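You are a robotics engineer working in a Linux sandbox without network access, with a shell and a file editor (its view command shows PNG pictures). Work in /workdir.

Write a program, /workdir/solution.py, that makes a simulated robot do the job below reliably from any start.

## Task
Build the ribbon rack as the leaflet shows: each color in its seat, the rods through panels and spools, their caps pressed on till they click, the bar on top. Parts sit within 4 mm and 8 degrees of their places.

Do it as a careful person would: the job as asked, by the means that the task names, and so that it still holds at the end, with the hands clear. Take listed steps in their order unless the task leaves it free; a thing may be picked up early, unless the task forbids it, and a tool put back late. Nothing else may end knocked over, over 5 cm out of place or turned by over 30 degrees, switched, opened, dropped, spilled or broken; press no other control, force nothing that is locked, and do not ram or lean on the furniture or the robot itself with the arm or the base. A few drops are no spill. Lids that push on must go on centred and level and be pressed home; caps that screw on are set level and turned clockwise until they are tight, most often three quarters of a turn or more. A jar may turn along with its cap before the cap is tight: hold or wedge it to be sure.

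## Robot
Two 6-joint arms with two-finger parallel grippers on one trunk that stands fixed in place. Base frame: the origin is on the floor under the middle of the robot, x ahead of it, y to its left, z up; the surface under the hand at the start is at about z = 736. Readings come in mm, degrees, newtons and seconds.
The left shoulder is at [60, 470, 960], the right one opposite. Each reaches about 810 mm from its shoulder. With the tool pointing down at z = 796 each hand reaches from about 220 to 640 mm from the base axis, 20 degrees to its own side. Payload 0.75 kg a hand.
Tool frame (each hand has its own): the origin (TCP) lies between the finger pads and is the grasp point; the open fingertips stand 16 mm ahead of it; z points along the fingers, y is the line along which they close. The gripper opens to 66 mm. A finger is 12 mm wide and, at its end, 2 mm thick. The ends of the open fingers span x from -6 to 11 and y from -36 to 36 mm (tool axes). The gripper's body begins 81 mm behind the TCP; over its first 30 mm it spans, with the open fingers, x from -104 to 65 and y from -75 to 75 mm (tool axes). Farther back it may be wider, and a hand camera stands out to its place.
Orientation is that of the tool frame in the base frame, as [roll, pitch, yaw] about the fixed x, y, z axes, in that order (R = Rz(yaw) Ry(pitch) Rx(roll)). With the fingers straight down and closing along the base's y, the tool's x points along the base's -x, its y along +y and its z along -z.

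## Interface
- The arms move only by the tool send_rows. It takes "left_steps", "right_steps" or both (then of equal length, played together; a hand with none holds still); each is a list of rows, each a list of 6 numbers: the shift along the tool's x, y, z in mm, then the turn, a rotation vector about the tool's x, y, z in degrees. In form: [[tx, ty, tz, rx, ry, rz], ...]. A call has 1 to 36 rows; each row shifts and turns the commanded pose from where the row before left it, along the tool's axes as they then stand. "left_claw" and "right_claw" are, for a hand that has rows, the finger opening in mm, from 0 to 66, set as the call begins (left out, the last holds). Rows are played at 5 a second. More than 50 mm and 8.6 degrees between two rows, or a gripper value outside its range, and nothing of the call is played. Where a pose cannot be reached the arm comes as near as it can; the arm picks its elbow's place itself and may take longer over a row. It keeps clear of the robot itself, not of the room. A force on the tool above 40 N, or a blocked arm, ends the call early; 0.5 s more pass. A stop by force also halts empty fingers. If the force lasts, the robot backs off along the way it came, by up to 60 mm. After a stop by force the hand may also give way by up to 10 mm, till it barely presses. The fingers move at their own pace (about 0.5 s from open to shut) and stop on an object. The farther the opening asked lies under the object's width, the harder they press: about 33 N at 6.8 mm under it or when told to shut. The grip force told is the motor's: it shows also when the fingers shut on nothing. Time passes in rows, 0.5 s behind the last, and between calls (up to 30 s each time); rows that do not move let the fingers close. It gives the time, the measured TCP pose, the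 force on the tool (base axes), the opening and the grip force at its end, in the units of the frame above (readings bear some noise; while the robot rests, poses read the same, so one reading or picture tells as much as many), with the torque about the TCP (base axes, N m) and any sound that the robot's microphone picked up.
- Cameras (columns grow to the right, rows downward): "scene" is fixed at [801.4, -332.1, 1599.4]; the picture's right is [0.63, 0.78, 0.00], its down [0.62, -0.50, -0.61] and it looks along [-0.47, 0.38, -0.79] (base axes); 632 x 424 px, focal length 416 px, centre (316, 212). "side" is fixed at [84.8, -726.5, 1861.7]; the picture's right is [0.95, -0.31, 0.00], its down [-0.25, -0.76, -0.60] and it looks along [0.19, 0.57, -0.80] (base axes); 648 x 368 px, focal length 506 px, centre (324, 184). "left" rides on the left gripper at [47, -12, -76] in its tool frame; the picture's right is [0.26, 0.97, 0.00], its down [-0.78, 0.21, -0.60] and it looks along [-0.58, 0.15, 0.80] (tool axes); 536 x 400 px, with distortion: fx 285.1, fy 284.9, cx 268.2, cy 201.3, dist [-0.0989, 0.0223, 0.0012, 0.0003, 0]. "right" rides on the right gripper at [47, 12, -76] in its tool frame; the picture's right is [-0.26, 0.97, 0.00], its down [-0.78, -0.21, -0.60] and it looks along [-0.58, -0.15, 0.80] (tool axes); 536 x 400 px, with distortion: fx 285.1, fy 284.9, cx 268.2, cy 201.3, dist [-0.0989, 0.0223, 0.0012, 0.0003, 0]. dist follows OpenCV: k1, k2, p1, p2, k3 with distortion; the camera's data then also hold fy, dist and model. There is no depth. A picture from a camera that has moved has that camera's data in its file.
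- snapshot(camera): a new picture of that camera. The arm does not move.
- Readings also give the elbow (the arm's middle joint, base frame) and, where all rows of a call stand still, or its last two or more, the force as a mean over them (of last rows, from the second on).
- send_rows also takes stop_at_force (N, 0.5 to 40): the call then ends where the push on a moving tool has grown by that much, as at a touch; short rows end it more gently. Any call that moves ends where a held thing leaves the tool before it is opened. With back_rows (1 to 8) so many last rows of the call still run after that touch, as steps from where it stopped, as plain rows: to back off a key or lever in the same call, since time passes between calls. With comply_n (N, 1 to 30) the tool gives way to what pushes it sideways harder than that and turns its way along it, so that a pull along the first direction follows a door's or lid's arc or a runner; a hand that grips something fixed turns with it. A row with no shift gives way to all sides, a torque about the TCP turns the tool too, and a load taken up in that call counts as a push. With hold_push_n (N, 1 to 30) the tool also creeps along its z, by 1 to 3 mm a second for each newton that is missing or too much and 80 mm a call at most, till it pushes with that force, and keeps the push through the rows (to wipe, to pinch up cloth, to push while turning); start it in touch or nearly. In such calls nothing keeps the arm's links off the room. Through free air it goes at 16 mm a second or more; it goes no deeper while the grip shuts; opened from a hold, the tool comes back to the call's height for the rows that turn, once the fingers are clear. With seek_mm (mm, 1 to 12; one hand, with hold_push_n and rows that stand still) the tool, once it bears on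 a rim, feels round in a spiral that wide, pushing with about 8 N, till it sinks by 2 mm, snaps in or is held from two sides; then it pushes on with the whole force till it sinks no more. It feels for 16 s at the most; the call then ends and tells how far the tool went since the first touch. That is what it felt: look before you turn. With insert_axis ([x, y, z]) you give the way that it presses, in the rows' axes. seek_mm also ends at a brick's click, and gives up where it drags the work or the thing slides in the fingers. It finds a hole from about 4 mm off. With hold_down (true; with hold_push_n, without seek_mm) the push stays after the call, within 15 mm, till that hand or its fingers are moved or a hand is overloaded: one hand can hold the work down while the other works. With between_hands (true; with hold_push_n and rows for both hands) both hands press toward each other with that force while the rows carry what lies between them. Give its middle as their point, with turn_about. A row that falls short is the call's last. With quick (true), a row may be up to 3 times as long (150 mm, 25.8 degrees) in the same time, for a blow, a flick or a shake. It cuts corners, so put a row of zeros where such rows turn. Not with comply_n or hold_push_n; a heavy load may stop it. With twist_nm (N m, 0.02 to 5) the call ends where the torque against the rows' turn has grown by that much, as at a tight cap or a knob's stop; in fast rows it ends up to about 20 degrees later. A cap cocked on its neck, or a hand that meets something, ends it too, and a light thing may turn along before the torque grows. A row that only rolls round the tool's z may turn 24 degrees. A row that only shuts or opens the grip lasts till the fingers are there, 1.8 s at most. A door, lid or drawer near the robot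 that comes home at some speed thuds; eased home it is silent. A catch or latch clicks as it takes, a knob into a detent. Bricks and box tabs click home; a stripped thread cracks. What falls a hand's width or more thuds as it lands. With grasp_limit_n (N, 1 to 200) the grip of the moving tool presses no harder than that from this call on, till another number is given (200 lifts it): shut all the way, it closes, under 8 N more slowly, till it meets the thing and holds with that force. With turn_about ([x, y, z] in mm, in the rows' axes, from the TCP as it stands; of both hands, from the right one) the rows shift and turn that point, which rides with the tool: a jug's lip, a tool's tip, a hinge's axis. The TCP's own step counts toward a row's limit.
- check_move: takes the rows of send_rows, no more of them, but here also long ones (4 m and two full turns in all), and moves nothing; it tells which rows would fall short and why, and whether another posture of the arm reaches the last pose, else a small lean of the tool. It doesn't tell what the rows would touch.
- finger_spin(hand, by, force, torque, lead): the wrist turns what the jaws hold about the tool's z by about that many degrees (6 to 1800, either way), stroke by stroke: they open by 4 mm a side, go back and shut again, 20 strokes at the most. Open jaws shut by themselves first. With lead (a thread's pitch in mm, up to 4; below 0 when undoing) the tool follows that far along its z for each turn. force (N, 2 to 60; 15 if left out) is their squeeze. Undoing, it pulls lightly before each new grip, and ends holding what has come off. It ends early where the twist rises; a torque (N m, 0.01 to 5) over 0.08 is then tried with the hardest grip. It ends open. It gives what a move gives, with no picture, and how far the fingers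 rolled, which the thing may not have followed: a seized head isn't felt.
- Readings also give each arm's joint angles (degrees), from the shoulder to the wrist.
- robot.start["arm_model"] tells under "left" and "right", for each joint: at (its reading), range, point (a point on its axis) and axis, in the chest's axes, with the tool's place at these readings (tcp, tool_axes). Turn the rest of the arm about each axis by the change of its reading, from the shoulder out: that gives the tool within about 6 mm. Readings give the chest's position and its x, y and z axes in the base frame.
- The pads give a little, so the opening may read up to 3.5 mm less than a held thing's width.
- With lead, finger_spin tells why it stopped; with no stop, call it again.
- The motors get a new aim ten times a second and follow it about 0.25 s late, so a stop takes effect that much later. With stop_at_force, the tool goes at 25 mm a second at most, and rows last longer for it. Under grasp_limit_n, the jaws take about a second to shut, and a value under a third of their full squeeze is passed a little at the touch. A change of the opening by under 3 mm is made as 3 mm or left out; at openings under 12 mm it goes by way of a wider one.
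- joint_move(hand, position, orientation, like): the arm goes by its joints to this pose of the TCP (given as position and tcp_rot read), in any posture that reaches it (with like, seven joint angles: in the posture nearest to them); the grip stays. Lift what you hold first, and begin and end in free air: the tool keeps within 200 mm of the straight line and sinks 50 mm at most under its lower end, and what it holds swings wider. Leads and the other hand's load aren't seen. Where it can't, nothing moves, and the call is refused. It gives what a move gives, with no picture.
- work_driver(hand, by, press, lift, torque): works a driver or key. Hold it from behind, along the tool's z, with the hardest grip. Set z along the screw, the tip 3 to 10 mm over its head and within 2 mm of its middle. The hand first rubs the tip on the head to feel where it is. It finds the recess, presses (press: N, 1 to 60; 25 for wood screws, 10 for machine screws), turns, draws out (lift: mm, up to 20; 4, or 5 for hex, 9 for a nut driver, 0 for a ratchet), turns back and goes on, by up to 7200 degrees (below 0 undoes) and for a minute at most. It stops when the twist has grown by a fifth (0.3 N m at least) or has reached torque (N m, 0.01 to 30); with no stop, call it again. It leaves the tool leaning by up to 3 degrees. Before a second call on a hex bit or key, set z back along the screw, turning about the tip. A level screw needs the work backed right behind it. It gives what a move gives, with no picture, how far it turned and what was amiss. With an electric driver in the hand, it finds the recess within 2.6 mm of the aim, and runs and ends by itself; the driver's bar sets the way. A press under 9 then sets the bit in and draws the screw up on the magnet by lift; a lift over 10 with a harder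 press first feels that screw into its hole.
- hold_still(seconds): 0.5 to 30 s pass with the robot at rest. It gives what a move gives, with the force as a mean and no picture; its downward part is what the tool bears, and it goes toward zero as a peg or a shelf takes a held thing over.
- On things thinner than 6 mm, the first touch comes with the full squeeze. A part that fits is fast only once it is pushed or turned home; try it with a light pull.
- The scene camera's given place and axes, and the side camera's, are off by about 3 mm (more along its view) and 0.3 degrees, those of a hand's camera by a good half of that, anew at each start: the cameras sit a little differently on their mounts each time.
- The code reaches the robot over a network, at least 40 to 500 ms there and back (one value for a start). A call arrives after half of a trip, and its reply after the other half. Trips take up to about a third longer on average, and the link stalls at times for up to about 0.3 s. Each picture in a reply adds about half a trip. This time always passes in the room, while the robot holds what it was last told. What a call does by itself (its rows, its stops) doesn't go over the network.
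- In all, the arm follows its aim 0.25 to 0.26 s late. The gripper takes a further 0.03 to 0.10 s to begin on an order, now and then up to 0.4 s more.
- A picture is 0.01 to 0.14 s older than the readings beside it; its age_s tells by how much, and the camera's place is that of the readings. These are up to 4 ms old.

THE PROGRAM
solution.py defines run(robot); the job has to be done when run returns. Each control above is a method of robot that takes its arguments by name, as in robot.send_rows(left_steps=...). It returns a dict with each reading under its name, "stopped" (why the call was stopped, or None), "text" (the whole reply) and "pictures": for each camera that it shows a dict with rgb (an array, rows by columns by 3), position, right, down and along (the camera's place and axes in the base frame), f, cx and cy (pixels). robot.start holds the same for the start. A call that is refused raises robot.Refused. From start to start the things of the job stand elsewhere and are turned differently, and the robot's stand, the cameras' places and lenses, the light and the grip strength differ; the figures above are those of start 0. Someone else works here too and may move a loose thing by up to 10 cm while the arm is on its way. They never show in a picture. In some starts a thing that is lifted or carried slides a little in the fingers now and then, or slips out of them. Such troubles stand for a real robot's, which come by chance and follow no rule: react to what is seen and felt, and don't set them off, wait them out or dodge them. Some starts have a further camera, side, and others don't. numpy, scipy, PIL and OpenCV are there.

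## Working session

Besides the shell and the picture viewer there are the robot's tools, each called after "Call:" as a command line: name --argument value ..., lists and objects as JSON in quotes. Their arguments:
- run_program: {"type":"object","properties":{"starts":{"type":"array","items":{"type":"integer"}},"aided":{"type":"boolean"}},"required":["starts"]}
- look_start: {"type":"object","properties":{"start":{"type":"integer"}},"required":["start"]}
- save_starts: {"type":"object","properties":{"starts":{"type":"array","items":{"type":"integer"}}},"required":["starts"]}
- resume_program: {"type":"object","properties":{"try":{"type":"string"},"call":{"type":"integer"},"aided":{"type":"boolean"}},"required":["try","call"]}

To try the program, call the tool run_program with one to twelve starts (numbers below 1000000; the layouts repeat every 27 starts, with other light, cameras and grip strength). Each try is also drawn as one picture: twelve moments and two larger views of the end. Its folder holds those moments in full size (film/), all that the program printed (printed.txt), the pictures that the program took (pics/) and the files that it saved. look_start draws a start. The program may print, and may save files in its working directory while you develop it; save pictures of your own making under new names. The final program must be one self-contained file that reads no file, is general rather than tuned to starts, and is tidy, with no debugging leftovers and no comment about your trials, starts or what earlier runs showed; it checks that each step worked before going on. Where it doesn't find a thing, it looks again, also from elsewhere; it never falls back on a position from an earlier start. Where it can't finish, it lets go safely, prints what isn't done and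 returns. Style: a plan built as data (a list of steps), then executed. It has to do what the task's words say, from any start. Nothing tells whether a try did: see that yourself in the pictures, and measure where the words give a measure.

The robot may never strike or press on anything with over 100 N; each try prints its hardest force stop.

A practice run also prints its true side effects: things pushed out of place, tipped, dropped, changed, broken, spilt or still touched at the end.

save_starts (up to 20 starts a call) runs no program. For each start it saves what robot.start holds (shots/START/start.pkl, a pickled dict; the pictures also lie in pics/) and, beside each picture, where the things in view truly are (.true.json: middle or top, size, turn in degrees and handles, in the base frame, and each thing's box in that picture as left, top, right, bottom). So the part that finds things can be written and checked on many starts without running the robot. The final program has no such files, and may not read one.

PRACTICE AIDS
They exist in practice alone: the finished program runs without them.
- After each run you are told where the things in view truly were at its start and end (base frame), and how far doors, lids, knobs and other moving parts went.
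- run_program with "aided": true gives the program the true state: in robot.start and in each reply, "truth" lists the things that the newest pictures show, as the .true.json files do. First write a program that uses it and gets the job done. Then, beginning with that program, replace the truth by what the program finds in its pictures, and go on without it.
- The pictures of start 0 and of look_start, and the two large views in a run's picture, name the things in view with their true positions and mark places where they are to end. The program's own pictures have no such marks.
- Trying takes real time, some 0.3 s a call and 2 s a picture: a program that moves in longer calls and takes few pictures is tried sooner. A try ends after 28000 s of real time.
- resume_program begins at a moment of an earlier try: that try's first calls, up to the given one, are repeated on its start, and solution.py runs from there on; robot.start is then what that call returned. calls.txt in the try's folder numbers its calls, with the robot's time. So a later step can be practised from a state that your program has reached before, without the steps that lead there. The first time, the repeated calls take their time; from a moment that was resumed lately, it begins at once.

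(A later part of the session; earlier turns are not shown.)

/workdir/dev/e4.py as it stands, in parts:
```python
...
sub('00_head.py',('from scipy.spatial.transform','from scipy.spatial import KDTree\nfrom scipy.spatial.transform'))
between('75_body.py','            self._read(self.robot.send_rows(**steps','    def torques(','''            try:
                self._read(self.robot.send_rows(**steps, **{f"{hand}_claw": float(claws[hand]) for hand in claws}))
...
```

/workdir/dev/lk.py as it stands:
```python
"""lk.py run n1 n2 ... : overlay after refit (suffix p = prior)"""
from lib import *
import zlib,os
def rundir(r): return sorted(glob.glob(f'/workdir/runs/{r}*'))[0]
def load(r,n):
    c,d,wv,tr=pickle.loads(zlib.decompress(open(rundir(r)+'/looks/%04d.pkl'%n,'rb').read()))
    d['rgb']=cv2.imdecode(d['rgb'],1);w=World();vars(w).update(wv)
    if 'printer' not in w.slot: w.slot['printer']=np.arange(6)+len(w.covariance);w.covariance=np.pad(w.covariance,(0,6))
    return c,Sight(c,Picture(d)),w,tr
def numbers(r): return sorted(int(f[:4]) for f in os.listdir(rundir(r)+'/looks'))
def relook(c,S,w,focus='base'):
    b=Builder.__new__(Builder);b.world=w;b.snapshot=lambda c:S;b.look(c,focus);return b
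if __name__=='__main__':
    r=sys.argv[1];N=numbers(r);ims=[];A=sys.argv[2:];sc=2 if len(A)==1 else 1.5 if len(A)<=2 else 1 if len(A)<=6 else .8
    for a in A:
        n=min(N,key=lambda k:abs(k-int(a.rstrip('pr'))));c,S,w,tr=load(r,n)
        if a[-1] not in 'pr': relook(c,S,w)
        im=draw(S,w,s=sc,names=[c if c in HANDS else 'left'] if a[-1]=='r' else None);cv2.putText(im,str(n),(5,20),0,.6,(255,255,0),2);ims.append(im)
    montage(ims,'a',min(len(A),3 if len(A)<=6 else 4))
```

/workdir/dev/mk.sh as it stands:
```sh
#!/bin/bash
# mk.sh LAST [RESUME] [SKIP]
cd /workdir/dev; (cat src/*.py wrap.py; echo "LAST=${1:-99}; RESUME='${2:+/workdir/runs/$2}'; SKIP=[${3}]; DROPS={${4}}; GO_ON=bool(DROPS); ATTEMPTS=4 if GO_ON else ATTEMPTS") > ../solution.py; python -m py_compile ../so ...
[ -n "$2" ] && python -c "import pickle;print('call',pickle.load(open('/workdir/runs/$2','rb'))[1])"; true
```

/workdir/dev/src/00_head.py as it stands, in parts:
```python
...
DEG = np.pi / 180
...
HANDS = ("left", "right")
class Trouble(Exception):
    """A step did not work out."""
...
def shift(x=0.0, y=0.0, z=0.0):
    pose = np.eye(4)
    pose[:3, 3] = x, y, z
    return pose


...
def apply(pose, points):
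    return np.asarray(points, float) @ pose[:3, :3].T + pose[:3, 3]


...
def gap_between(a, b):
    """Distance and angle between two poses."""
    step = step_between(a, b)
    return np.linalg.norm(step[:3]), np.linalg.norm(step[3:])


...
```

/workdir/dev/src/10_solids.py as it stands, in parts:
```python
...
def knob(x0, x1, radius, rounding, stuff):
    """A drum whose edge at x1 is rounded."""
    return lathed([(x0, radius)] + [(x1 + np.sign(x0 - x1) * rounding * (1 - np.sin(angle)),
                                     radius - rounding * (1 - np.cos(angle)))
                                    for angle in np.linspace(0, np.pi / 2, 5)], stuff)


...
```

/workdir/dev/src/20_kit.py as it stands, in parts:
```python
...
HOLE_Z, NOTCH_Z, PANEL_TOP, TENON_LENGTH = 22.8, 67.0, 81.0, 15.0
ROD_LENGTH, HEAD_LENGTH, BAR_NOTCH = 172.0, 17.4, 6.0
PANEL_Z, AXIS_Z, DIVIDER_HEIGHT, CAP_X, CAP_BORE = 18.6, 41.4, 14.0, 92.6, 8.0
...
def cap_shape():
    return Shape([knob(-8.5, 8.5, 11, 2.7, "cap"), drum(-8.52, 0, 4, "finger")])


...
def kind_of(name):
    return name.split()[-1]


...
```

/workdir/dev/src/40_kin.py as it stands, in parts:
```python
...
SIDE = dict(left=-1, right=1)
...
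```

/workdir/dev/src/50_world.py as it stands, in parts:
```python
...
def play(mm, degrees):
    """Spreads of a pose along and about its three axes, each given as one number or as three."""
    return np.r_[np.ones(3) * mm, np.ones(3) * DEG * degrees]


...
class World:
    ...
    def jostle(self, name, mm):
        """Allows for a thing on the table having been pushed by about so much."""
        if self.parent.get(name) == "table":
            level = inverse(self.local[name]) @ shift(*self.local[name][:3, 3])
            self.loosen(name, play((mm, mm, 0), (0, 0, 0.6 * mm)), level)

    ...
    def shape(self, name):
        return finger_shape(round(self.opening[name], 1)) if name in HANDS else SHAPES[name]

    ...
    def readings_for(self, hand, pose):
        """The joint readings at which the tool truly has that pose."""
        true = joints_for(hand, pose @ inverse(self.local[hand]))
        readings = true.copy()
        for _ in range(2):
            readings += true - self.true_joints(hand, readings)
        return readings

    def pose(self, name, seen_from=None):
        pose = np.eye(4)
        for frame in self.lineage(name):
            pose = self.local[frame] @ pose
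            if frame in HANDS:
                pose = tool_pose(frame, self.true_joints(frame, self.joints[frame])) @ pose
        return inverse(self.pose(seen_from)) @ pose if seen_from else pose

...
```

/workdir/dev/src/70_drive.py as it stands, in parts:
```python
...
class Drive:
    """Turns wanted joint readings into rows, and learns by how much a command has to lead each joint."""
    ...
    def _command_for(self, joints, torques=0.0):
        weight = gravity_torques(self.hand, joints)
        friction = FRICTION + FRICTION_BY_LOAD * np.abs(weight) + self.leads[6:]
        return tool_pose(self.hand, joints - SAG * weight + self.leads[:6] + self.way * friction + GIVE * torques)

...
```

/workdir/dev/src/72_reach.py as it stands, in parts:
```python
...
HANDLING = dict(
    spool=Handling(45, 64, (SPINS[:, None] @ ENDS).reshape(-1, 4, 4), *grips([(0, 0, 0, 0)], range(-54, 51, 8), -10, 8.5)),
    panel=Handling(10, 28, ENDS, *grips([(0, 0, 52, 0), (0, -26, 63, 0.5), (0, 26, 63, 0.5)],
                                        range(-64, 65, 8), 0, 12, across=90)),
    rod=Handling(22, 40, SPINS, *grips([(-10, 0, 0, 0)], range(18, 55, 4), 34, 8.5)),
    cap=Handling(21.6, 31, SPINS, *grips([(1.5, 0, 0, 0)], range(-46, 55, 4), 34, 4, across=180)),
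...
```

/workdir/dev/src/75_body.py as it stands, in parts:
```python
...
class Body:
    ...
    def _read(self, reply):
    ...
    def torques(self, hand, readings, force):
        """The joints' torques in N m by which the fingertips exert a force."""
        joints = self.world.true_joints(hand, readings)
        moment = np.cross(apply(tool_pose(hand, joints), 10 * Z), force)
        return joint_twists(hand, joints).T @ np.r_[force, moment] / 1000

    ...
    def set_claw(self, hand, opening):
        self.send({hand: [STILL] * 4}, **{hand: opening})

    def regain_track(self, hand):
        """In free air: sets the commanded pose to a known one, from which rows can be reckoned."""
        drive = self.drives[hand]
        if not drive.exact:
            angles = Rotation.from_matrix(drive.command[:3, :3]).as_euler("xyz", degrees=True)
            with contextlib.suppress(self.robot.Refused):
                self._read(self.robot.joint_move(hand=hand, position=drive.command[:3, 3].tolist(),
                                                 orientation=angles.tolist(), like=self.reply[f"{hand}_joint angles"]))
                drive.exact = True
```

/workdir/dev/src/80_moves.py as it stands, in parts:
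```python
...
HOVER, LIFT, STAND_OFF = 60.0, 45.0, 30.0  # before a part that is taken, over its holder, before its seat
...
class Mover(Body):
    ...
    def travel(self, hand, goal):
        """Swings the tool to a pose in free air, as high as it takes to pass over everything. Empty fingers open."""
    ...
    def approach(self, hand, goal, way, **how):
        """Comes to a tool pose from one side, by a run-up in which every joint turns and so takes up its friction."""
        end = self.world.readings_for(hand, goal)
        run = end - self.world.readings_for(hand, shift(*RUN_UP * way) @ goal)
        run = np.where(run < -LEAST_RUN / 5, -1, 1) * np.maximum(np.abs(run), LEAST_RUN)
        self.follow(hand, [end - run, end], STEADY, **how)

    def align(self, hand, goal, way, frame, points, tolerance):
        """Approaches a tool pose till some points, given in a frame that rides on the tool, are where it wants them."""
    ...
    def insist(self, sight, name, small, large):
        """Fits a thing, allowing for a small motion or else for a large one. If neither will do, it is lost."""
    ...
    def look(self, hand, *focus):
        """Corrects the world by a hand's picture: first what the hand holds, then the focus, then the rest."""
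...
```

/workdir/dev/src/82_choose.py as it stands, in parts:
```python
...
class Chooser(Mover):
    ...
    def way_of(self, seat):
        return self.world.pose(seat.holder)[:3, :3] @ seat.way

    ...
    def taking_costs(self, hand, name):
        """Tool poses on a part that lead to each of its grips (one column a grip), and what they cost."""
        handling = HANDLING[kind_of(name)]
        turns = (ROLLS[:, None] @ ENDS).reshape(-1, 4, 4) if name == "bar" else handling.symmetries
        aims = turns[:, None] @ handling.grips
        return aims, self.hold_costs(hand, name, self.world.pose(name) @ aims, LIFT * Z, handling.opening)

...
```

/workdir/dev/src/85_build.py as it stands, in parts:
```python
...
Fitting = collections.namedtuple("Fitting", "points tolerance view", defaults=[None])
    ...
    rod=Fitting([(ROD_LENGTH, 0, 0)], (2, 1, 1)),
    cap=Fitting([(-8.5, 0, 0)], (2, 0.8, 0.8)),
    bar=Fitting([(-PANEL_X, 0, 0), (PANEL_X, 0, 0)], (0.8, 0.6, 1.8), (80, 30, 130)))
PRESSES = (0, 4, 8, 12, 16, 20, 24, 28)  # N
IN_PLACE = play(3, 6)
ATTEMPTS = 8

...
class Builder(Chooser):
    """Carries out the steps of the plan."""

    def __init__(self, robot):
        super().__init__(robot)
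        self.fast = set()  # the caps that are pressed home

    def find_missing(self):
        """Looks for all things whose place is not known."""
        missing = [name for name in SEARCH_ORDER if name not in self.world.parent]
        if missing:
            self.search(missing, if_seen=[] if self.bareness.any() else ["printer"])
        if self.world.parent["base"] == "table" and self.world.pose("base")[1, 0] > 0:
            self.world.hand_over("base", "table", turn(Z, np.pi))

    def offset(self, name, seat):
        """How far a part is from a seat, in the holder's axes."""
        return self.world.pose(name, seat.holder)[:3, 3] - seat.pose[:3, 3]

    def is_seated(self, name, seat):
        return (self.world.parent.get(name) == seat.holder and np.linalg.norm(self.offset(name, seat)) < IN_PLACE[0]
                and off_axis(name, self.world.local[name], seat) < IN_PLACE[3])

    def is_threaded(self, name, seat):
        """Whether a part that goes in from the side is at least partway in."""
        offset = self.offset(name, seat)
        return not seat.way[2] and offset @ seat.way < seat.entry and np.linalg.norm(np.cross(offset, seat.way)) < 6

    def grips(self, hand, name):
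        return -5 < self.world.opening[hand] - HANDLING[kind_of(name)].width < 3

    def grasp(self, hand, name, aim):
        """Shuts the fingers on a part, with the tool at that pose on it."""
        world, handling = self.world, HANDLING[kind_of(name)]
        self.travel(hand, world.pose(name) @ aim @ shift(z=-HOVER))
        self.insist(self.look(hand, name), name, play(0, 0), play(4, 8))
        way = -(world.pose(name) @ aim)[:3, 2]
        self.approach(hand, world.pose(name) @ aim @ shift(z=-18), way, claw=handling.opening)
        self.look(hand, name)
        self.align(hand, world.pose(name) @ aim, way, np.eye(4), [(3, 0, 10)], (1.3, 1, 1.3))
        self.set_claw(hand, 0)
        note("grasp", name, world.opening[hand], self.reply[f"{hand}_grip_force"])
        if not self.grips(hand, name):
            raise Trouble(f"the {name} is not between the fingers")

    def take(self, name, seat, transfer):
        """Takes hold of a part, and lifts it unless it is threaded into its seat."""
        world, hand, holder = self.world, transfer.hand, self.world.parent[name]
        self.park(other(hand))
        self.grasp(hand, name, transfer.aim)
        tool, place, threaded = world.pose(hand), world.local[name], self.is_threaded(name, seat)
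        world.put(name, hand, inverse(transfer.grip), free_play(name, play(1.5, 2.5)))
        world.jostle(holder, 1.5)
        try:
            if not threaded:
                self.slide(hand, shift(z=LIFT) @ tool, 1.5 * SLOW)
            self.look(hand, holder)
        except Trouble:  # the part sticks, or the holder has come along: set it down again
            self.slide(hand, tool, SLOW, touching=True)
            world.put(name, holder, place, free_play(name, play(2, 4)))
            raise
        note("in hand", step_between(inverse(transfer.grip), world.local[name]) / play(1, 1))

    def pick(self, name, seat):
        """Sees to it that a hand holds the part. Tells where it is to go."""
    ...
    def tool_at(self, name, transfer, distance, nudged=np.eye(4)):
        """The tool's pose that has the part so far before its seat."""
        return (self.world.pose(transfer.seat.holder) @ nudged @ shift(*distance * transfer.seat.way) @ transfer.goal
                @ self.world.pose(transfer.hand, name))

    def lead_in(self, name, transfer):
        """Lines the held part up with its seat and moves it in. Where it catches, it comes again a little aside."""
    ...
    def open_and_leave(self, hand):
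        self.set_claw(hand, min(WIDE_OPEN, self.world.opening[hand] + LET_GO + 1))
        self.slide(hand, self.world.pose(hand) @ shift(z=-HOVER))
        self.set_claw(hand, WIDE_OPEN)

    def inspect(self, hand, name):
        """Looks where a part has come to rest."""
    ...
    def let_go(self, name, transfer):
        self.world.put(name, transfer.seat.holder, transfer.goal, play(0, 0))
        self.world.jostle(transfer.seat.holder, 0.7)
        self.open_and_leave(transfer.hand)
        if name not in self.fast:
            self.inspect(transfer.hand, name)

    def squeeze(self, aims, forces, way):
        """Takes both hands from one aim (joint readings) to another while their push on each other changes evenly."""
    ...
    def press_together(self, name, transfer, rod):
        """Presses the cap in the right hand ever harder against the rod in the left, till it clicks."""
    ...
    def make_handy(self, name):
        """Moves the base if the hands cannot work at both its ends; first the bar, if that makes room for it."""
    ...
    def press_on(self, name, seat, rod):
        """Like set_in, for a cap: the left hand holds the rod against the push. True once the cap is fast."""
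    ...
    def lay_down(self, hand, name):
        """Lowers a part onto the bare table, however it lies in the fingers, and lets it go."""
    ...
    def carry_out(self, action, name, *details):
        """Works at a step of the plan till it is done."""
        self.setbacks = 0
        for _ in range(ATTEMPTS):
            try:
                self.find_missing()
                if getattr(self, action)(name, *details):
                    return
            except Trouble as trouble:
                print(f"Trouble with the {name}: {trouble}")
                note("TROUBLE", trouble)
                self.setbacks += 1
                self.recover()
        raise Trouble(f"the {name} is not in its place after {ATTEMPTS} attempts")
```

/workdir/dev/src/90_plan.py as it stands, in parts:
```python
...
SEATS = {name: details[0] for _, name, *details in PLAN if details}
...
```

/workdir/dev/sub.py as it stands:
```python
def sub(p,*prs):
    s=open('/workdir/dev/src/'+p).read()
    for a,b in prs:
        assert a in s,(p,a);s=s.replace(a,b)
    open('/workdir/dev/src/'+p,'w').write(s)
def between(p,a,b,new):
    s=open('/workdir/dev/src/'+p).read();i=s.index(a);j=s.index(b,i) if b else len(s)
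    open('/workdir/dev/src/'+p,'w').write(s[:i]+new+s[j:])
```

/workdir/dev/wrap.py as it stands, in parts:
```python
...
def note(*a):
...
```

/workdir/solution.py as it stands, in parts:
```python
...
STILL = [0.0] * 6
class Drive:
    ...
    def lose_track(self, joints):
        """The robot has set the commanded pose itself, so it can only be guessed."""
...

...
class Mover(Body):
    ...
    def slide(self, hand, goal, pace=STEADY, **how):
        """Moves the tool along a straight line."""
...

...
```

```bash
cd /workdir/dev; cat > e7.py <<'E'
from sub import *
between('85_build.py','    def press_together(self','    def make_handy(self','''    def press_together(self, name, transfer, rod):
        """Presses the cap in the right hand ever harder against the rod in the left, till it clicks or a grip gives.

        Tells the hardest press that they bore.
        """
        world, way, borne = self.world, self.way_of(transfer.seat), 0
        tools = dict(left=shift(*way * np.clip(-self.offset(rod, SEATS[rod]) @ X, 0, 4)) @ world.pose("left"),
                     right=self.tool_at(name, transfer, 0))
        home = {hand: world.readings_for(hand, tools[hand]) for hand in HANDS}
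        aims = [dict(world.joints), home]
        with contextlib.suppress(Trouble):  # a stop takes the push off by itself
            for forces in itertools.pairwise(PRESSES):
                self.squeeze(aims[-2:], forces, way)
                for hand in HANDS:
                    note("squeeze", forces, hand, self.world.pose(hand, "base")[:3, 3], (home[hand] - self.world.joints[hand]) / DEG, self.reply[f"{hand}_ft_force"], self.world.opening[hand])
                aims.append({hand: aims[-1][hand] + 0.7 * (home[hand] - world.joints[hand]) for hand in HANDS})
                past_home = sum(SIDE[hand] * (tools[hand] - world.pose(hand))[:3, 3] @ way for hand in HANDS)
                note("past", past_home)
                if self.clicked or past_home > 5 or not self.grips("right", name):
                    break
                borne = forces[1]
            self.squeeze([aims[-2], dict(world.joints)], (forces[1], 0), way)
        world.jostle("base", 3)
        return borne

''')
between('85_build.py','    def press_on(self','    def lay_down(self','''    def press_on(self, name, seat, rod):
        """Like set_in, for a cap: the left hand holds the rod against the push. True once the cap is fast."""
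        if name not in self.fast:
            pressed_before, transfer = self.is_seated(name, seat), self.pick(name, seat)
            if transfer.seat is seat:
                aims, costs = self.taking_costs("left", rod)
                if np.isinf(costs.min()):
                    raise Trouble(f"the {rod} is out of reach")
                self.grasp("left", rod, aims.reshape(-1, 4, 4)[np.argmin(costs + HANDLING["rod"].grip_costs)])
                self.world.jostle("base", 1.5)
            self.clicked = False
            self.lead_in(name, transfer)
            if transfer.seat is seat:
                goes_no_farther = self.press_together(name, transfer, rod) == PRESSES[-1]
                if self.clicked or (pressed_before and goes_no_farther):
                    self.fast.add(name)
            self.let_go(name, transfer)
            if transfer.seat is seat:
                self.open_and_leave("left")
        return name in self.fast

''')
E
cat sub.py; grep -n "^SIDE" src/*
```

```text
def sub(p,*prs):
    s=open('/workdir/dev/src/'+p).read()
    for a,b in prs:
        assert a in s,(p,a);s=s.replace(a,b)
    open('/workdir/dev/src/'+p,'w').write(s)
def between(p,a,b,new):
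    s=open('/workdir/dev/src/'+p).read();i=s.index(a);j=s.index(b,i) if b else len(s)
    open('/workdir/dev/src/'+p,'w').write(s[:i]+new+s[j:])
src/40_kin.py:4:SIDE = dict(left=-1, right=1)
```

```bash
cd /workdir/dev; PYTHONPATH=. python e7.py; ./mk.sh 99 034_start63/ck15.pkl
```

```text
call 421
```

Call:
resume_program --try "034_start63" --call 421 --aided true

```text
start 63: the program ran to its end; ended at 989 s after 102 calls; force stops 0; side effects: none; picture: runs/035_start63/film.png
truly, at the start (base frame, mm): oak rack base middle [464.0, 89.0, 760.0], turned -80.0 degrees; red ribbon spool middle [285.0, 232.0, 773.0], turned -176.0 degrees; orange ribbon spool middle [386.0, -181.0, 773.0], turned -168.0 degrees; yellow ribbon spool middle [277.0, 336.0, 773.0], turned -176.0 degrees; green ribbon spool middle [365.0, -79.0, 773.0], turned -168.0 degrees; blue ribbon spool middle [406.0, -282.0, 773.0], turned -168.0 degrees; purple ribbon spool middle [289.0, 180.0, 773.0], turned -176.0 degrees; pink ribbon spool middle [396.0, -232.0, 773.0], turned -168.0 degrees; teal ribbon spool middle [273.0, 388.0, 773.0], turned -176.0 degrees; brown ribbon spool middle [375.0, -130.0, 773.0], turned -168.0 degrees; black ribbon spool middle [281.0, 284.0, 773.0], turned -176.0 degrees; white end panel middle [502.0, -165.0, 796.0], turned -47.0 degrees; white end panel middle [537.0, -201.0, 796.0], turned -47.0 degrees; wooden rod middle [458.0, 353.0, 764.0], turned 152.0 degrees; wooden rod middle [504.0, 329.0, 764.0], turned 152.0 degrees; oak tie bar middle [613.0, 45.0, 753.0], turned 94.0 degrees
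truly, at the end (base frame, mm): oak rack base middle [464.0, 89.0, 760.0], turned -80.0 degrees; red ribbon spool middle [419.0, 134.0, 786.0], turned -170.0 degrees; orange ribbon spool middle [423.0, 108.0, 785.0], turned 10.0 degrees; yellow ribbon spool middle [429.0, 83.0, 785.0], turned 10.0 degrees; green ribbon spool middle [432.0, 57.0, 786.0], turned 10.0 degrees; blue ribbon spool middle [437.0, 31.0, 785.0], turned 10.0 degrees; purple ribbon spool middle [491.0, 148.0, 785.0], turned 10.0 degrees; pink ribbon spool middle [495.0, 121.0, 785.0], turned 10.0 degrees; teal ribbon spool middle [500.0, 95.0, 785.0], turned 10.0 degrees; brown ribbon spool middle [504.0, 69.0, 785.0], turned -170.0 degrees; black ribbon spool middle [508.0, 43.0, 785.0], turned 10.0 degrees; white end panel middle [451.0, 163.0, 796.0], turned -80.0 degrees; white end panel middle [477.0, 15.0, 796.0], turned -80.0 degrees; wooden rod middle [498.0, 99.0, 784.0], turned -170.0 degrees; wooden rod middle [429.0, 86.0, 784.0], turned -170.0 degrees; oak tie bar middle [464.0, 89.0, 833.0], turned 100.0 degrees
```

```bash
cd /workdir/dev; grep -E "STEP|choice|seated|stage|CAUGHT|TROUBLE|past|REPLY|grasp|pursue .* cap" ../runs/035_start63/log.txt | cut -c1-150
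```

```text
[421] STEP 15 press_on ['first cap'] real 999 t 776.10
[421] choice 3.66 right base [92.6 36.  41.4] lean 26.00
[424]    pursue first cap [0.88 0.88] 1.00 [ 0.02  0.04 -0.04 -0.   -0.    0.01]
[428] grasp first cap 21.00 28.00
[430]    pursue first cap [0.67 0.67 2.  ] 0.94 [-0.38  0.33  0.23  0.   -0.23  0.52]
[436] grasp first rod 20.50 28.00
[438]    pursue first cap [0.68 0.68 2.  ] 0.93 [-0.2  -0.05 -0.1  -0.   -0.53  0.65]
[440]    pursue first cap [0.69 0.69 2.  ] 0.94 [ 0.11 -0.02  0.04 -0.    0.15 -0.13]
[445]    pursue first cap [0.5 0.5 2. ] 0.94 [ 0.3  -0.17  0.14 -0.    0.38 -0.1 ]
[445]  stage 1 [ 2.6   0.82 -0.21] [0.12 0.45 0.53]
[446] past -0.38
[447] past -0.47
[448] past -0.31
[449] past 1.48
[450] REPLY None {'heard': 'snap'} ['heard: snap']
[450] past 5.04
[457] STEP 16 press_on ['second cap'] real 1216 t 852.80
[457] choice 6.54 right base [ 92.6 -36.   41.4] lean 18.00
[460]    pursue second cap [0.46 0.81] 1.00 [ 0.01 -1.1  -0.   -0.   -0.63 -0.46]
[466] grasp second cap 20.80 28.00
[468]    pursue second cap [0.75 0.75 2.  ] 0.90 [-1.54  0.07  0.18  0.    0.06  0.79]
[474] grasp second rod 20.50 28.30
[476]    pursue second cap [0.66 0.66 2.  ] 0.86 [-1.43  0.25 -0.67 -0.   -0.76  0.61]
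[478]    pursue second cap [0.77 0.77 0.  ] 0.84 [-0.7  -0.02 -0.45 -0.   -0.37 -0.19]
[482]    pursue second cap [0.57 0.57 2.  ] 0.83 [-0.1   0.04 -0.02  0.    0.58 -0.22]
[482]  stage 1 [ 1.92  0.93 -0.23] [-0.07  0.6   0.27]
[483] past -2.18
[484] past -2.08
[485] past -1.44
[486] REPLY None {'heard': 'snap'} ['heard: snap']
[486] past 0.87
[493] STEP 17 set_in ['bar'] real 1446 t 928.00
[493] choice 5.44 left base [ 0.   0.  79.6] lean 24.00
[500] grasp bar 11.20 28.00
[514]  stage 8 [-0.94  0.39  5.78] [ 0.07  0.24 -0.19]
[517]  stage -0.50 [0.27 0.51 0.55] [ 0.14 -0.08  0.06]
[521] seated bar [0.62 0.61 0.36] 1.54 (0.88 0.94) (0.61 1.00)
```

```bash
cd /workdir/dev; cat > e7.py <<'E'
from sub import *
between('85_build.py','    def grasp(self','    def take(self','''    def reach(self, hand, name, aim, opening):
        """Brings the empty tool to a pose on a part."""
        world = self.world
        self.travel(hand, world.pose(name) @ aim @ shift(z=-HOVER))
        self.insist(self.look(hand, name), name, play(0, 0), play(4, 8))
        way = -(world.pose(name) @ aim)[:3, 2]
        self.approach(hand, world.pose(name) @ aim @ shift(z=-18), way, claw=opening)
        self.look(hand, name)
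        self.align(hand, world.pose(name) @ aim, way, np.eye(4), [(3, 0, 10)], (1.3, 1, 1.3))

    def grasp(self, hand, name, aim):
        self.reach(hand, name, aim, HANDLING[kind_of(name)].opening)
        self.set_claw(hand, 0)
        note("grasp", name, self.world.opening[hand], self.reply[f"{hand}_grip_force"])
        if not self.grips(hand, name):
            raise Trouble(f"the {name} is not between the fingers")

    def best_aim(self, hand, name):
        """The tool's pose for holding a part where it is."""
        aims, costs = self.taking_costs(hand, name)
        if np.isinf(costs.min()):
            raise Trouble(f"the {name} is out of reach")
        return aims.reshape(-1, 4, 4)[np.argmin(costs + HANDLING[kind_of(name)].grip_costs)]

''')
between('85_build.py','    def press_together(self','    def make_handy(self','''    def press_together(self, cap, rod, gap=0.0):
        """Presses ever harder, the right hand at the cap and the left at the rod, till it clicks or a finger slips.

        The hands are short of their parts by the gap. Tells the hardest press that was borne without a click.
        """
        world, way, borne = self.world, self.way_of(SEATS[cap]), 0
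        tools = {hand: shift(*-way * (self.offset(name, SEATS[name]) @ X + SIDE[hand] * gap)) @ world.pose(hand)
                 for hand, name in (("left", rod), ("right", cap))}
        home = {hand: world.readings_for(hand, tools[hand]) for hand in HANDS}
        aims = [dict(world.joints), home]
        with contextlib.suppress(Trouble):  # a stop takes the push off by itself
            for forces in itertools.pairwise(PRESSES):
                self.squeeze(aims[-2:], forces, way)
                for hand in HANDS:
                    note("squeeze", forces, hand, self.world.pose(hand, "base")[:3, 3], (home[hand] - self.world.joints[hand]) / DEG, self.reply[f"{hand}_ft_force"], self.world.opening[hand])
                aims.append({hand: aims[-1][hand] + 0.7 * (home[hand] - world.joints[hand]) for hand in HANDS})
                past_home = sum(SIDE[hand] * (tools[hand] - world.pose(hand))[:3, 3] @ way for hand in HANDS)
                note("past", past_home)
                if self.clicked or past_home > 5 + gap:
                    break
                borne = forces[1]
            self.squeeze([aims[-2], dict(world.joints)], (forces[1], 0), way)
        world.jostle("base", 3)
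        if self.clicked:
            self.fast.add(cap)
        return borne

    def pinch_home(self, cap, rod, gap=1.5):
        """Presses a cap that sits loosely on its rod, with shut fingers behind the cap and behind the rod's head."""
        for hand, name, end in (("left", rod, -HEAD_LENGTH - gap), ("right", cap, CAP_LENGTH / 2 + gap)):
            aim = self.best_aim(hand, name)
            self.reach(hand, name, shift(*end * X - apply(aim, FINGER_CORNER)) @ aim, 0)
        if self.press_together(cap, rod, gap) == PRESSES[-1]:  # it goes no farther: the click went unheard
            self.fast.add(cap)
        for hand, name in (("left", rod), ("right", cap)):
            self.open_and_leave(hand)
            self.inspect(hand, name)

''')
between('85_build.py','    def press_on(self','    def lay_down(self','''    def press_on(self, name, seat, rod):
        """Like set_in, for a cap: the left hand holds the rod against the push. True once the cap is fast."""
        self.clicked = False
        if name in self.fast:
            return True
        if self.world.parent[name] == seat.holder and self.is_threaded(name, seat):
            self.pinch_home(name, rod)
        elif (transfer := self.pick(name, seat)).seat is seat:
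            self.grasp("left", rod, self.best_aim("left", rod))
            self.world.jostle("base", 1.5)
            self.lead_in(name, transfer)
            if not NOPRESS: self.press_together(name, rod)
            self.let_go(name, transfer)
            self.open_and_leave("left")
        else:
            self.lead_in(name, transfer)
            self.let_go(name, transfer)
        return name in self.fast

''')
sub('20_kit.py',('ROD_LENGTH, HEAD_LENGTH, BAR_NOTCH = 172.0, 17.4, 6.0','ROD_LENGTH, HEAD_LENGTH, CAP_LENGTH, BAR_NOTCH = 172.0, 17.4, 17.0, 6.0'),
 ('knob(-8.5, 8.5, 11','knob(-CAP_LENGTH / 2, CAP_LENGTH / 2, 11'))
sub('85_build.py',('IN_PLACE = play(3, 6)\n','FINGER_CORNER = (-1.5, 0, 14)  # in the tool\'s axes: what touches first when the leaning fingers push\nIN_PLACE = play(3, 6)\n'),
 ('cap=Fitting([(-8.5, 0, 0)]','cap=Fitting([(-CAP_LENGTH / 2, 0, 0)]'))
E
PYTHONPATH=. python e7.py; echo "NOPRESS = True" >> wrap.py; ./mk.sh 16 034_start63/ck15.pkl
```

```text
call 421
```

Call:
resume_program --try "034_start63" --call 421 --aided true

```text
start 63: the program ran to its end; ended at 1168 s after 223 calls; force stops 0; side effects: none; picture: runs/036_start63/film.png
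truly, at the start (base frame, mm): oak rack base middle [464.0, 89.0, 760.0], turned -80.0 degrees; red ribbon spool middle [285.0, 232.0, 773.0], turned -176.0 degrees; orange ribbon spool middle [386.0, -181.0, 773.0], turned -168.0 degrees; yellow ribbon spool middle [277.0, 336.0, 773.0], turned -176.0 degrees; green ribbon spool middle [365.0, -79.0, 773.0], turned -168.0 degrees; blue ribbon spool middle [406.0, -282.0, 773.0], turned -168.0 degrees; purple ribbon spool middle [289.0, 180.0, 773.0], turned -176.0 degrees; pink ribbon spool middle [396.0, -232.0, 773.0], turned -168.0 degrees; teal ribbon spool middle [273.0, 388.0, 773.0], turned -176.0 degrees; brown ribbon spool middle [375.0, -130.0, 773.0], turned -168.0 degrees; black ribbon spool middle [281.0, 284.0, 773.0], turned -176.0 degrees; white end panel middle [502.0, -165.0, 796.0], turned -47.0 degrees; white end panel middle [537.0, -201.0, 796.0], turned -47.0 degrees; wooden rod middle [458.0, 353.0, 764.0], turned 152.0 degrees; wooden rod middle [504.0, 329.0, 764.0], turned 152.0 degrees; oak tie bar middle [613.0, 45.0, 753.0], turned 94.0 degrees
truly, at the end (base frame, mm): oak rack base middle [464.0, 88.0, 760.0], turned -81.0 degrees; red ribbon spool middle [420.0, 133.0, 785.0], turned -170.0 degrees; orange ribbon spool middle [424.0, 107.0, 785.0], turned 9.0 degrees; yellow ribbon spool middle [429.0, 82.0, 785.0], turned -171.0 degrees; green ribbon spool middle [432.0, 56.0, 785.0], turned -172.0 degrees; blue ribbon spool middle [437.0, 30.0, 785.0], turned 8.0 degrees; purple ribbon spool middle [490.0, 145.0, 785.0], turned -171.0 degrees; pink ribbon spool middle [495.0, 119.0, 785.0], turned 9.0 degrees; teal ribbon spool middle [499.0, 93.0, 785.0], turned -171.0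 degrees; brown ribbon spool middle [503.0, 67.0, 785.0], turned -171.0 degrees; black ribbon spool middle [509.0, 42.0, 785.0], turned -171.0 degrees; white end panel middle [451.0, 162.0, 796.0], turned -81.0 degrees; white end panel middle [477.0, 14.0, 796.0], turned -81.0 degrees; wooden rod middle [499.0, 97.0, 784.0], turned -170.0 degrees; wooden rod middle [428.0, 89.0, 784.0], turned -171.0 degrees; oak tie bar middle [613.0, 45.0, 753.0], turned 94.0 degrees
Trouble with the first cap: the first cap is not where it was
step 15 <run_path>.Trouble: the first cap is not in its place after 8 attempts
```

```bash
cd /workdir/dev; grep -E "STEP|choice|seated|stage|CAUGHT|TROUBLE|past|REPLY|Error|squeeze" ../runs/036_start63/log.txt | sed -E 's/(squeeze[^]]*\]).*/\1/' | cut -c1-150
```

```text
[421] STEP 15 press_on ['first cap'] real 0 t 776.10
[421] choice 3.66 right base [92.6 36.  41.4] lean 26.00
[444]  stage 1 [3.58 0.54 0.05] [-0.02  0.55 -0.  ]
[448] TROUBLE the first cap is not where it was
[460] choice 14.82 right base [92.6 36.  41.4] lean 50.00
[485]  stage 1 [2.98 0.4  0.07] [0.2  0.09 0.22]
[489] seated first cap [ 0.61  0.71 -1.21] 0.26 (0.62 1.00) (0.99 1.00)
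[503] squeeze (0 4) left [-108.59   40.12   51.65]
[503] squeeze (0 4) right [112.3   33.72  50.04]
[503] past -3.48
[504] squeeze (4 8) left [-108.52   40.43   53.07]
[504] squeeze (4 8) right [111.67  35.23  53.25]
[504] past -2.79
[505] squeeze (8 12) left [-107.94   39.79   52.51]
[505] squeeze (8 12) right [111.55  32.24  49.14]
[505] past -2.08
[506] squeeze (12 16) left [-107.72   39.86   52.32]
[506] squeeze (12 16) right [110.4   33.14  51.05]
[506] past -0.71
[507] REPLY stopped in row 6 (right hand): the arm was blocked (hand on something outside); the commanded pose is now the measured one {} ['stops so f
[511] seated first rod [-1.4  -0.74  0.26] 0.82 (0.94 0.48) (0.85 1.00)
[515] seated first cap [-2.09 -1.26  1.34] 0.03 (0.75 1.00) (0.95 1.00)
[528] squeeze (0 4) left [-110.03   43.1    50.32]
[528] squeeze (0 4) right [111.04  32.89  51.43]
[528] past -4.37
[529] squeeze (4 8) left [-108.44   40.5    50.52]
[529] squeeze (4 8) right [111.76  31.16  49.02]
[529] past -3.51
[530] squeeze (8 12) left [-108.5   40.2   49.8]
[530] squeeze (8 12) right [109.79  31.98  51.23]
[530] past -1.59
[531] squeeze (12 16) left [-107.69   41.3    50.13]
[531] squeeze (12 16) right [110.07  32.33  53.33]
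[531] past -1.07
[532] REPLY stopped in row 6 (right hand): the arm was blocked (hand on something outside); the commanded pose is now the measured one {} ['stops so f
[533] REPLY None {'heard': 'snap'} ['heard: snap', 'stops so far: 2']
[536] seated first rod [ 0.11  0.05 -0.06] 0.30 (0.27 0.47) (0.73 1.00)
[540] seated first cap [-0.06 -0.26 -0.04] 0.15 (0.69 1.00) (0.97 1.00)
[554] squeeze (0 4) left [-109.55   37.41   51.78]
[554] squeeze (0 4) right [110.27  33.99  51.45]
[554] past -2.61
[555] squeeze (4 8) left [-109.34   37.39   54.27]
[555] squeeze (4 8) right [110.53  32.42  50.93]
[555] past -2.66
[556] squeeze (8 12) left [-108.92   36.98   51.64]
[556] squeeze (8 12) right [110.96  33.17  51.44]
[556] past -2.68
[557] squeeze (12 16) left [-108.09   36.96   53.16]
[557] squeeze (12 16) right [111.95  32.9   48.93]
[557] past -2.84
[558] REPLY stopped in row 6 (right hand): the arm was blocked (hand on something outside); the commanded pose is now the measured one {} ['stops so f
[562] seated first rod [ 1.36  0.04 -0.18] 0.15 (1.00 0.47) (0.84 1.00)
[566] seated first cap [ 0.11 -0.02 -0.14] 0.31 (0.67 1.00) (0.97 1.00)
[581] squeeze (0 4) left [-108.23   34.68   50.71]
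[581] squeeze (0 4) right [112.09  33.89  51.43]
[581] past -2.20
[582] squeeze (4 8) left [-108.31   37.67   55.01]
[582] squeeze (4 8) right [112.08  30.05  47.81]
[582] past -2.27
[583] squeeze (8 12) left [-108.29   34.36   49.16]
[583] squeeze (8 12) right [112.15  33.37  51.01]
[583] past -2.32
[584] squeeze (12 16) left [-108.78   36.73   52.96]
[584] squeeze (12 16) right [112.14  32.06  49.81]
[584] past -2.81
[585] REPLY stopped in row 6 (right hand): the arm was blocked (hand on something outside); the commanded pose is now the measured one {} ['stops so f
[589] seated first rod [ 0.16  0.17 -0.02] 0.13 (0.97 0.49) (0.80 1.00)
[593] seated first cap [0.05 0.34 0.03] 0.28 (0.72 1.00) (0.97 1.00)
[607] squeeze (0 4) left [-107.75   39.84   52.41]
[607] squeeze (0 4) right [112.2   34.49  50.85]
[607] past -2.34
[608] squeeze (4 8) left [-107.76   39.75   54.02]
[608] squeeze (4 8) right [112.09  34.19  56.15]
[608] past -2.23
[609] squeeze (8 12) left [-107.82   39.01   51.1 ]
[609] squeeze (8 12) right [112.3   30.65  46.43]
[609] past -2.51
[610] squeeze (12 16) left [-108.44   38.83   53.21]
[610] squeeze (12 16) right [111.75  35.07  56.66]
[610] past -2.57
[611] REPLY stopped in row 6 (right hand): the arm was blocked (hand on something outside); the commanded pose is now the measured one {} ['stops so f
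[615] seated first rod [-0.1  -0.16  0.04] 0.13 (0.98 0.46) (0.85 1.00)
[619] seated first cap [-0.06  0.31  0.31] 0.31 (0.68 1.00) (0.97 1.00)
[632] squeeze (0 4) left [-109.53   35.54   49.93]
[632] squeeze (0 4) right [111.37  34.3   51.08]
[632] past -2.92
[633] squeeze (4 8) left [-109.41   35.63   50.42]
[633] squeeze (4 8) right [111.58  32.44  50.46]
[633] past -3.01
[634] squeeze (8 12) left [-108.88   34.52   50.78]
[634] squeeze (8 12) right [111.99  31.79  50.05]
[634] past -2.89
[635] squeeze (12 16) left [-108.47   37.08   50.45]
[635] squeeze (12 16) right [112.34  32.64  50.14]
[635] past -2.82
[636] REPLY stopped in row 6 (right hand): the arm was blocked (hand on something outside); the commanded pose is now the measured one {} ['stops so f
[640] seated first rod [-0.02  0.02 -0.02] 0.05 (0.96 0.49) (0.79 1.00)
[644] seated first cap [-0.12  0.19  0.1 ] 0.41 (0.71 1.00) (0.97 1.00)
```

```bash
cd /workdir/dev; cat > e7.py <<'E'
from sub import *
sub('75_body.py',('''    def regain_track(self''','''    def pinch(self, force):
        """Presses both hands toward each other for a moment."""
        middle = self.world.pose("left", "right")[:3, 3] / 2
        self._read(self.robot.send_rows(left_steps=[STILL] * 20, right_steps=[STILL] * 20, hold_push_n=force,
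                                        between_hands=True, turn_about=middle.tolist()))
        for hand in HANDS:
            self.drives[hand].lose_track(self.world.joints[hand])
            note("squeeze", force, hand, self.world.pose(hand, "base")[:3, 3], self.reply[f"{hand}_ft_force"])
        note("REPLY", [l for l in self.reply['text'].split('\\n') if not l.startswith(('left', 'right', 'chest', 'truth'))])

    def regain_track(self'''))
sub('85_build.py',('''        if self.press_together(cap, rod, gap) == PRESSES[-1]:  # it goes no farther: the click went unheard
            self.fast.add(cap)
''','''        for force in (12, 20, 28):
            self.pinch(force)
            if self.clicked:
                self.fast.add(cap)
                break
'''))
E
PYTHONPATH=. python e7.py; cat mkck.py; python mkck.py 036_start63 489 15; ./mk.sh 15 036_start63/ckx.pkl; echo "ATTEMPTS=2" >> ../solution.py
```

```text
"""mkck.py run look step : checkpoint at a look"""
from lk import *
r,n,k=sys.argv[1],int(sys.argv[2]),int(sys.argv[3]);c,S,w,tr=load(r,n)
_,_,_,d,rest=pickle.load(open(rundir(r)+'/ck%02d.pkl'%k,'rb'))
for h in HANDS:
    D=Drive.__new__(Drive);vars(D).update(d[h]);D.lose_track(w.joints[h]);d[h]=vars(D)
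pickle.dump((k,n,vars(w),d,rest),open(rundir(r)+'/ckx.pkl','wb'))
call 489
```

Call:
resume_program --try "036_start63" --call 489 --aided true

```text
start 63: the program ran to its end; ended at 968 s after 23 calls; force stops 0; side effects: rack end1 is still touched; picture: runs/037_start63/film.png
truly, at the start (base frame, mm): oak rack base middle [464.0, 89.0, 760.0], turned -80.0 degrees; red ribbon spool middle [285.0, 232.0, 773.0], turned -176.0 degrees; orange ribbon spool middle [386.0, -181.0, 773.0], turned -168.0 degrees; yellow ribbon spool middle [277.0, 336.0, 773.0], turned -176.0 degrees; green ribbon spool middle [365.0, -79.0, 773.0], turned -168.0 degrees; blue ribbon spool middle [406.0, -282.0, 773.0], turned -168.0 degrees; purple ribbon spool middle [289.0, 180.0, 773.0], turned -176.0 degrees; pink ribbon spool middle [396.0, -232.0, 773.0], turned -168.0 degrees; teal ribbon spool middle [273.0, 388.0, 773.0], turned -176.0 degrees; brown ribbon spool middle [375.0, -130.0, 773.0], turned -168.0 degrees; black ribbon spool middle [281.0, 284.0, 773.0], turned -176.0 degrees; white end panel middle [502.0, -165.0, 796.0], turned -47.0 degrees; white end panel middle [537.0, -201.0, 796.0], turned -47.0 degrees; wooden rod middle [458.0, 353.0, 764.0], turned 152.0 degrees; wooden rod middle [504.0, 329.0, 764.0], turned 152.0 degrees; oak tie bar middle [613.0, 45.0, 753.0], turned 94.0 degrees
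truly, at the end (base frame, mm): oak rack base middle [406.0, 171.0, 760.0], turned -79.0 degrees; red ribbon spool middle [364.0, 216.0, 787.0], turned 11.0 degrees; orange ribbon spool middle [368.0, 190.0, 786.0], turned 11.0 degrees; yellow ribbon spool middle [372.0, 164.0, 785.0], turned 97.0 degrees; green ribbon spool middle [377.0, 138.0, 785.0], turned 11.0 degrees; purple ribbon spool middle [437.0, 230.0, 798.0], turned -5.0 degrees; pink ribbon spool middle [440.0, 202.0, 794.0], turned 22.0 degrees; teal ribbon spool middle [444.0, 176.0, 791.0], turned 32.0 degrees; brown ribbon spool middle [448.0, 151.0, 789.0], turned 70.0 degrees; black ribbon spool middle [452.0, 126.0, 787.0], turned 78.0 degrees; white end panel middle [397.0, 242.0, 807.0], turned -78.0 degrees; white end panel middle [419.0, 101.0, 798.0], turned -79.0 degrees; wooden rod middle [443.0, 184.0, 795.0], turned 37.0 degrees; wooden rod middle [373.0, 167.0, 788.0], turned 139.0 degrees; oak tie bar middle [613.0, 45.0, 753.0], turned 94.0 degrees; teal rod cap middle [456.0, 90.0, 786.0], turned -162.0 degrees
Trouble with the first cap: something holds the left hand up
```

```bash
cd /workdir/dev; grep -E "STEP|choice|seated|stage|CAUGHT|TROUBLE|past|REPLY|Error|squeeze" ../runs/037_start63/log.txt | cut -c1-330
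```

```text
[489] STEP 15 press_on ['first cap'] real 260 t 924.80
[502] squeeze 12 left [-104.41   49.52   41.53] [-15.0, 16.9, 2.8]
[502] squeeze 12 right [109.44  51.99  43.83] [-9.7, -19.1, 3.0]
[502] REPLY ['t: 947.3']
[503] REPLY None {'heard': 'snap'} ['heard: snap']
[503] squeeze 20 left [-100.32   59.38   40.46] [-18.9, 24.3, 6.6]
[503] squeeze 20 right [113.44  70.3   43.95] [-11.3, -26.8, 5.7]
[503] REPLY ['t: 952.0', 'heard: snap']
[506] TROUBLE something holds the left hand up
```

```bash
cd /workdir/dev; export OMP_NUM_THREADS=1 OPENBLAS_NUM_THREADS=1; cat > e7.py <<'E'
from sub import *
between('75_body.py','    def pinch(self','    def regain_track(self','')
E
PYTHONPATH=. python e7.py; sed -n 1,27p src/70_drive.py; cat > q9.py <<'E'
from lk import *
c,S,w,tr=load('036_start63',489)
_,_,_,d,rest=pickle.load(open(rundir('036_start63')+'/ck15.pkl','rb'))
b=Builder.__new__(Builder);vars(b).update(rest);b.world=w
way=b.way_of(SEATS['first cap'])
for hand,name in (('left','first rod'),('right','first cap')):
    aims,costs=b.taking_costs(hand,name)
    print(hand,'best lean',np.arccos(-(w.pose(name)@b.best_aim(hand,name))[2,2])/DEG)
    for g in range(aims.shape[1]):
        k=costs[:,g].argmin()
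        if np.isfinite(costs[k,g]) and g%2==(aims.shape[1]-1)%2:
            T=w.pose(name)@aims[k,g];q=w.readings_for(hand,T);D=Drive.__new__(Drive);vars(D).update(d[hand]);D.way=np.zeros(6)
            tq=b.torques(hand,q,-SIDE[hand]*way*20);A,B=D._command_for(q),D._command_for(q,tq)
            print(' lean %.0f cost %.1f'%(np.arccos(-T[2,2])/DEG,costs[k,g]),tq.round(1),'gap %.0f %.1f'%(gap_between(A,B)[0],gap_between(A,B)[1]/DEG))
E
python q9.py
```

```text
# ---------------------------------------------------------------------------------------------------
# Driving the soft joints

GIVE = np.array([0.68, 0.25, 0.25, 1.1, 0.5, 3.0]) * DEG  # per N m
SAG = np.array([0, 0.17, 0.15, 1.4, 0.85, 0]) * DEG  # per N m of the arm's own weight
FRICTION = np.array([0.28, 0.34, 0.43, 0.13, 0.12, 0.3]) * DEG  # lead that a joint needs to move
FRICTION_BY_LOAD = np.array([0, 0.06, 0, 0, 0, 0]) * DEG
LEAST_TURN = np.array([0.05, 0.04, 0.05, 0.1, 0.08, 0.15]) * DEG
AIM_SCATTER = play(0.4, 0.12)  # by which the robot misses a commanded pose, anew with each move
ROW_SHIFT, ROW_TURN, MOST_ROWS = 48.0, 8.3 * DEG, 36
STILL = [0.0] * 6


class Drive:
    """Turns wanted joint readings into rows, and learns by how much a command has to lead each joint."""

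    def __init__(self, hand, joints):
        self.hand = hand
        self.leads = np.zeros(12)  # further leads: to one side, and to the side that a joint moves to
        self.covariance = np.diag(np.repeat([0.12 * DEG, 0.08 * DEG], 6) ** 2)
        self.lose_track(joints)

    def _command_for(self, joints, torques=0.0):
        weight = gravity_torques(self.hand, joints)
        friction = FRICTION + FRICTION_BY_LOAD * np.abs(weight) + self.leads[6:]
        return tool_pose(self.hand, joints - SAG * weight + self.leads[:6] + self.way * friction + GIVE * torques)

left best lean 36.48618516248243
 lean 40 cost 30.0 [ 7.5 -1.7 -2.8  3.4 -1.9 -0. ] gap 57 5.0
 lean 44 cost 1.3 [ 7.5 -1.6 -2.7  3.3 -1.4  0. ] gap 55 4.6
 lean 38 cost 0.7 [ 7.5 -1.7 -3.5  2.6  0.   0. ] gap 52 4.2
 lean 46 cost 1.1 [ 7.5 -1.6 -3.3  2.3  0.6 -0. ] gap 50 4.3
 lean 54 cost 1.4 [ 7.5 -1.4 -2.8  2.   0.8 -0. ] gap 48 4.3
right best lean 34.54924113241959
 lean 41 cost 38.3 [10.6 -2.  -3.8  0.9 -2.2 -0. ] gap 86 7.3
 lean 35 cost 0.5 [10.6 -1.7 -3.   2.2 -0.5  0. ] gap 88 6.7
 lean 40 cost 0.8 [10.6 -1.6 -2.6  2.4  0.   0. ] gap 88 6.8
 lean 47 cost 1.0 [10.6 -1.4 -2.4  2.   0.7  0. ] gap 87 6.9
 lean 55 cost 1.5 [10.6 -1.3 -2.1  1.7  1.1 -0. ] gap 86 7.1
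```

```bash
cd /workdir/dev; grep -oh "'heard': '[^']*'" ../runs/*/log.txt | sort | uniq -c; cat > e7.py <<'E'
from sub import *
between('85_build.py','    def press_together(self','    def make_handy(self','''    def press_together(self, cap, rod, gap=0.0):
        """Presses ever harder, the right hand at the cap and the left at the rod, till it clicks or a finger slips.

        At first each hand is short of its part by the gap.
        """
        world, way = self.world, self.way_of(SEATS[cap])
        tools = {hand: shift(*-way * (self.offset(name, SEATS[name]) @ X + SIDE[hand] * gap)) @ world.pose(hand)
                 for hand, name in (("left", rod), ("right", cap))}
        home = {hand: world.readings_for(hand, tools[hand]) for hand in HANDS}
        aims = [dict(world.joints), home]
        with contextlib.suppress(Trouble):  # a stop ends the press, and takes the push off by itself
            for forces in itertools.pairwise(PRESSES):
                self.squeeze(aims[-2:], forces, way)
                for hand in HANDS:
                    note("squeeze", forces, hand, self.world.pose(hand, "base")[:3, 3], (home[hand] - self.world.joints[hand]) / DEG, self.reply[f"{hand}_ft_force"], self.world.opening[hand])
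                aims.append({hand: aims[-1][hand] + 0.5 * (home[hand] - world.joints[hand]) for hand in HANDS})
                past_home = sum(SIDE[hand] * (tools[hand] - world.pose(hand))[:3, 3] @ way for hand in HANDS)
                note("past", forces[1], past_home)
                if self.clicked or past_home > 5:
                    break
            self.squeeze([aims[-2], dict(world.joints)], (forces[1], 0), way)
        world.jostle("base", 3)

    def pinch_home(self, cap, rod, gap=1.5):
        """Presses a cap that sits loosely on its rod, with shut fingers behind the cap and behind the rod's head."""
        for hand, name, end in (("left", rod, -HEAD_LENGTH - gap), ("right", cap, CAP_LENGTH / 2 + gap)):
            aim = self.best_aim(hand, name)
            self.reach(hand, name, shift(*end * X - apply(aim, FINGER_CORNER)) @ aim, 0)
        self.press_together(cap, rod, gap)
        for hand in HANDS:
            self.slide(hand, shift(*SIDE[hand] * 12 * self.way_of(SEATS[cap])) @ self.world.pose(hand), touching=True)
            self.open_and_leave(hand)

''')
between('85_build.py','    def press_on(self','    def lay_down(self','''    def press_on(self, name, seat, rod):
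        """Like set_in, for a cap: the left hand holds the rod against the push. True once the cap has clicked."""
        if self.clicked:
            return True
        if self.world.parent[name] == seat.holder and self.is_threaded(name, seat):
            self.pinch_home(name, rod)
        elif (transfer := self.pick(name, seat)).seat is seat:
            self.grasp("left", rod, self.best_aim("left", rod))
            self.world.jostle("base", 1.5)
            self.lead_in(name, transfer)
            self.press_together(name, rod)
            self.let_go(name, transfer)
            self.open_and_leave("left")
        else:
            self.lead_in(name, transfer)
            self.let_go(name, transfer)
        return self.clicked

''')
between('85_build.py','    def __init__(self, robot):','    def find_missing','')
sub('85_build.py',('        if name not in self.fast:\n            self.inspect','        if not self.clicked:\n            self.inspect'),
('        self.setbacks = 0\n','        self.setbacks, self.clicked = 0, False\n'))
s=open('wrap.py').read().replace('NOPRESS = True','''WEAK = False
_pt = Builder.press_together
def _p(self, cap, rod, gap=0.0):
    global PRESSES
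    keep = PRESSES
    if WEAK and not gap: PRESSES = PRESSES[:3]
    try: _pt(self, cap, rod, gap)
    finally: PRESSES = keep
Builder.press_together = _p''');open('wrap.py','w').write(s)
E
PYTHONPATH=. python e7.py; grep -n "fast\b" src/*.py | head; ./mk.sh 16 034_start63/ck15.pkl; echo "WEAK=True" >> ../solution.py
```

```text
    123 'heard': 'snap'
     10 'heard': 'thud'
call 421
```

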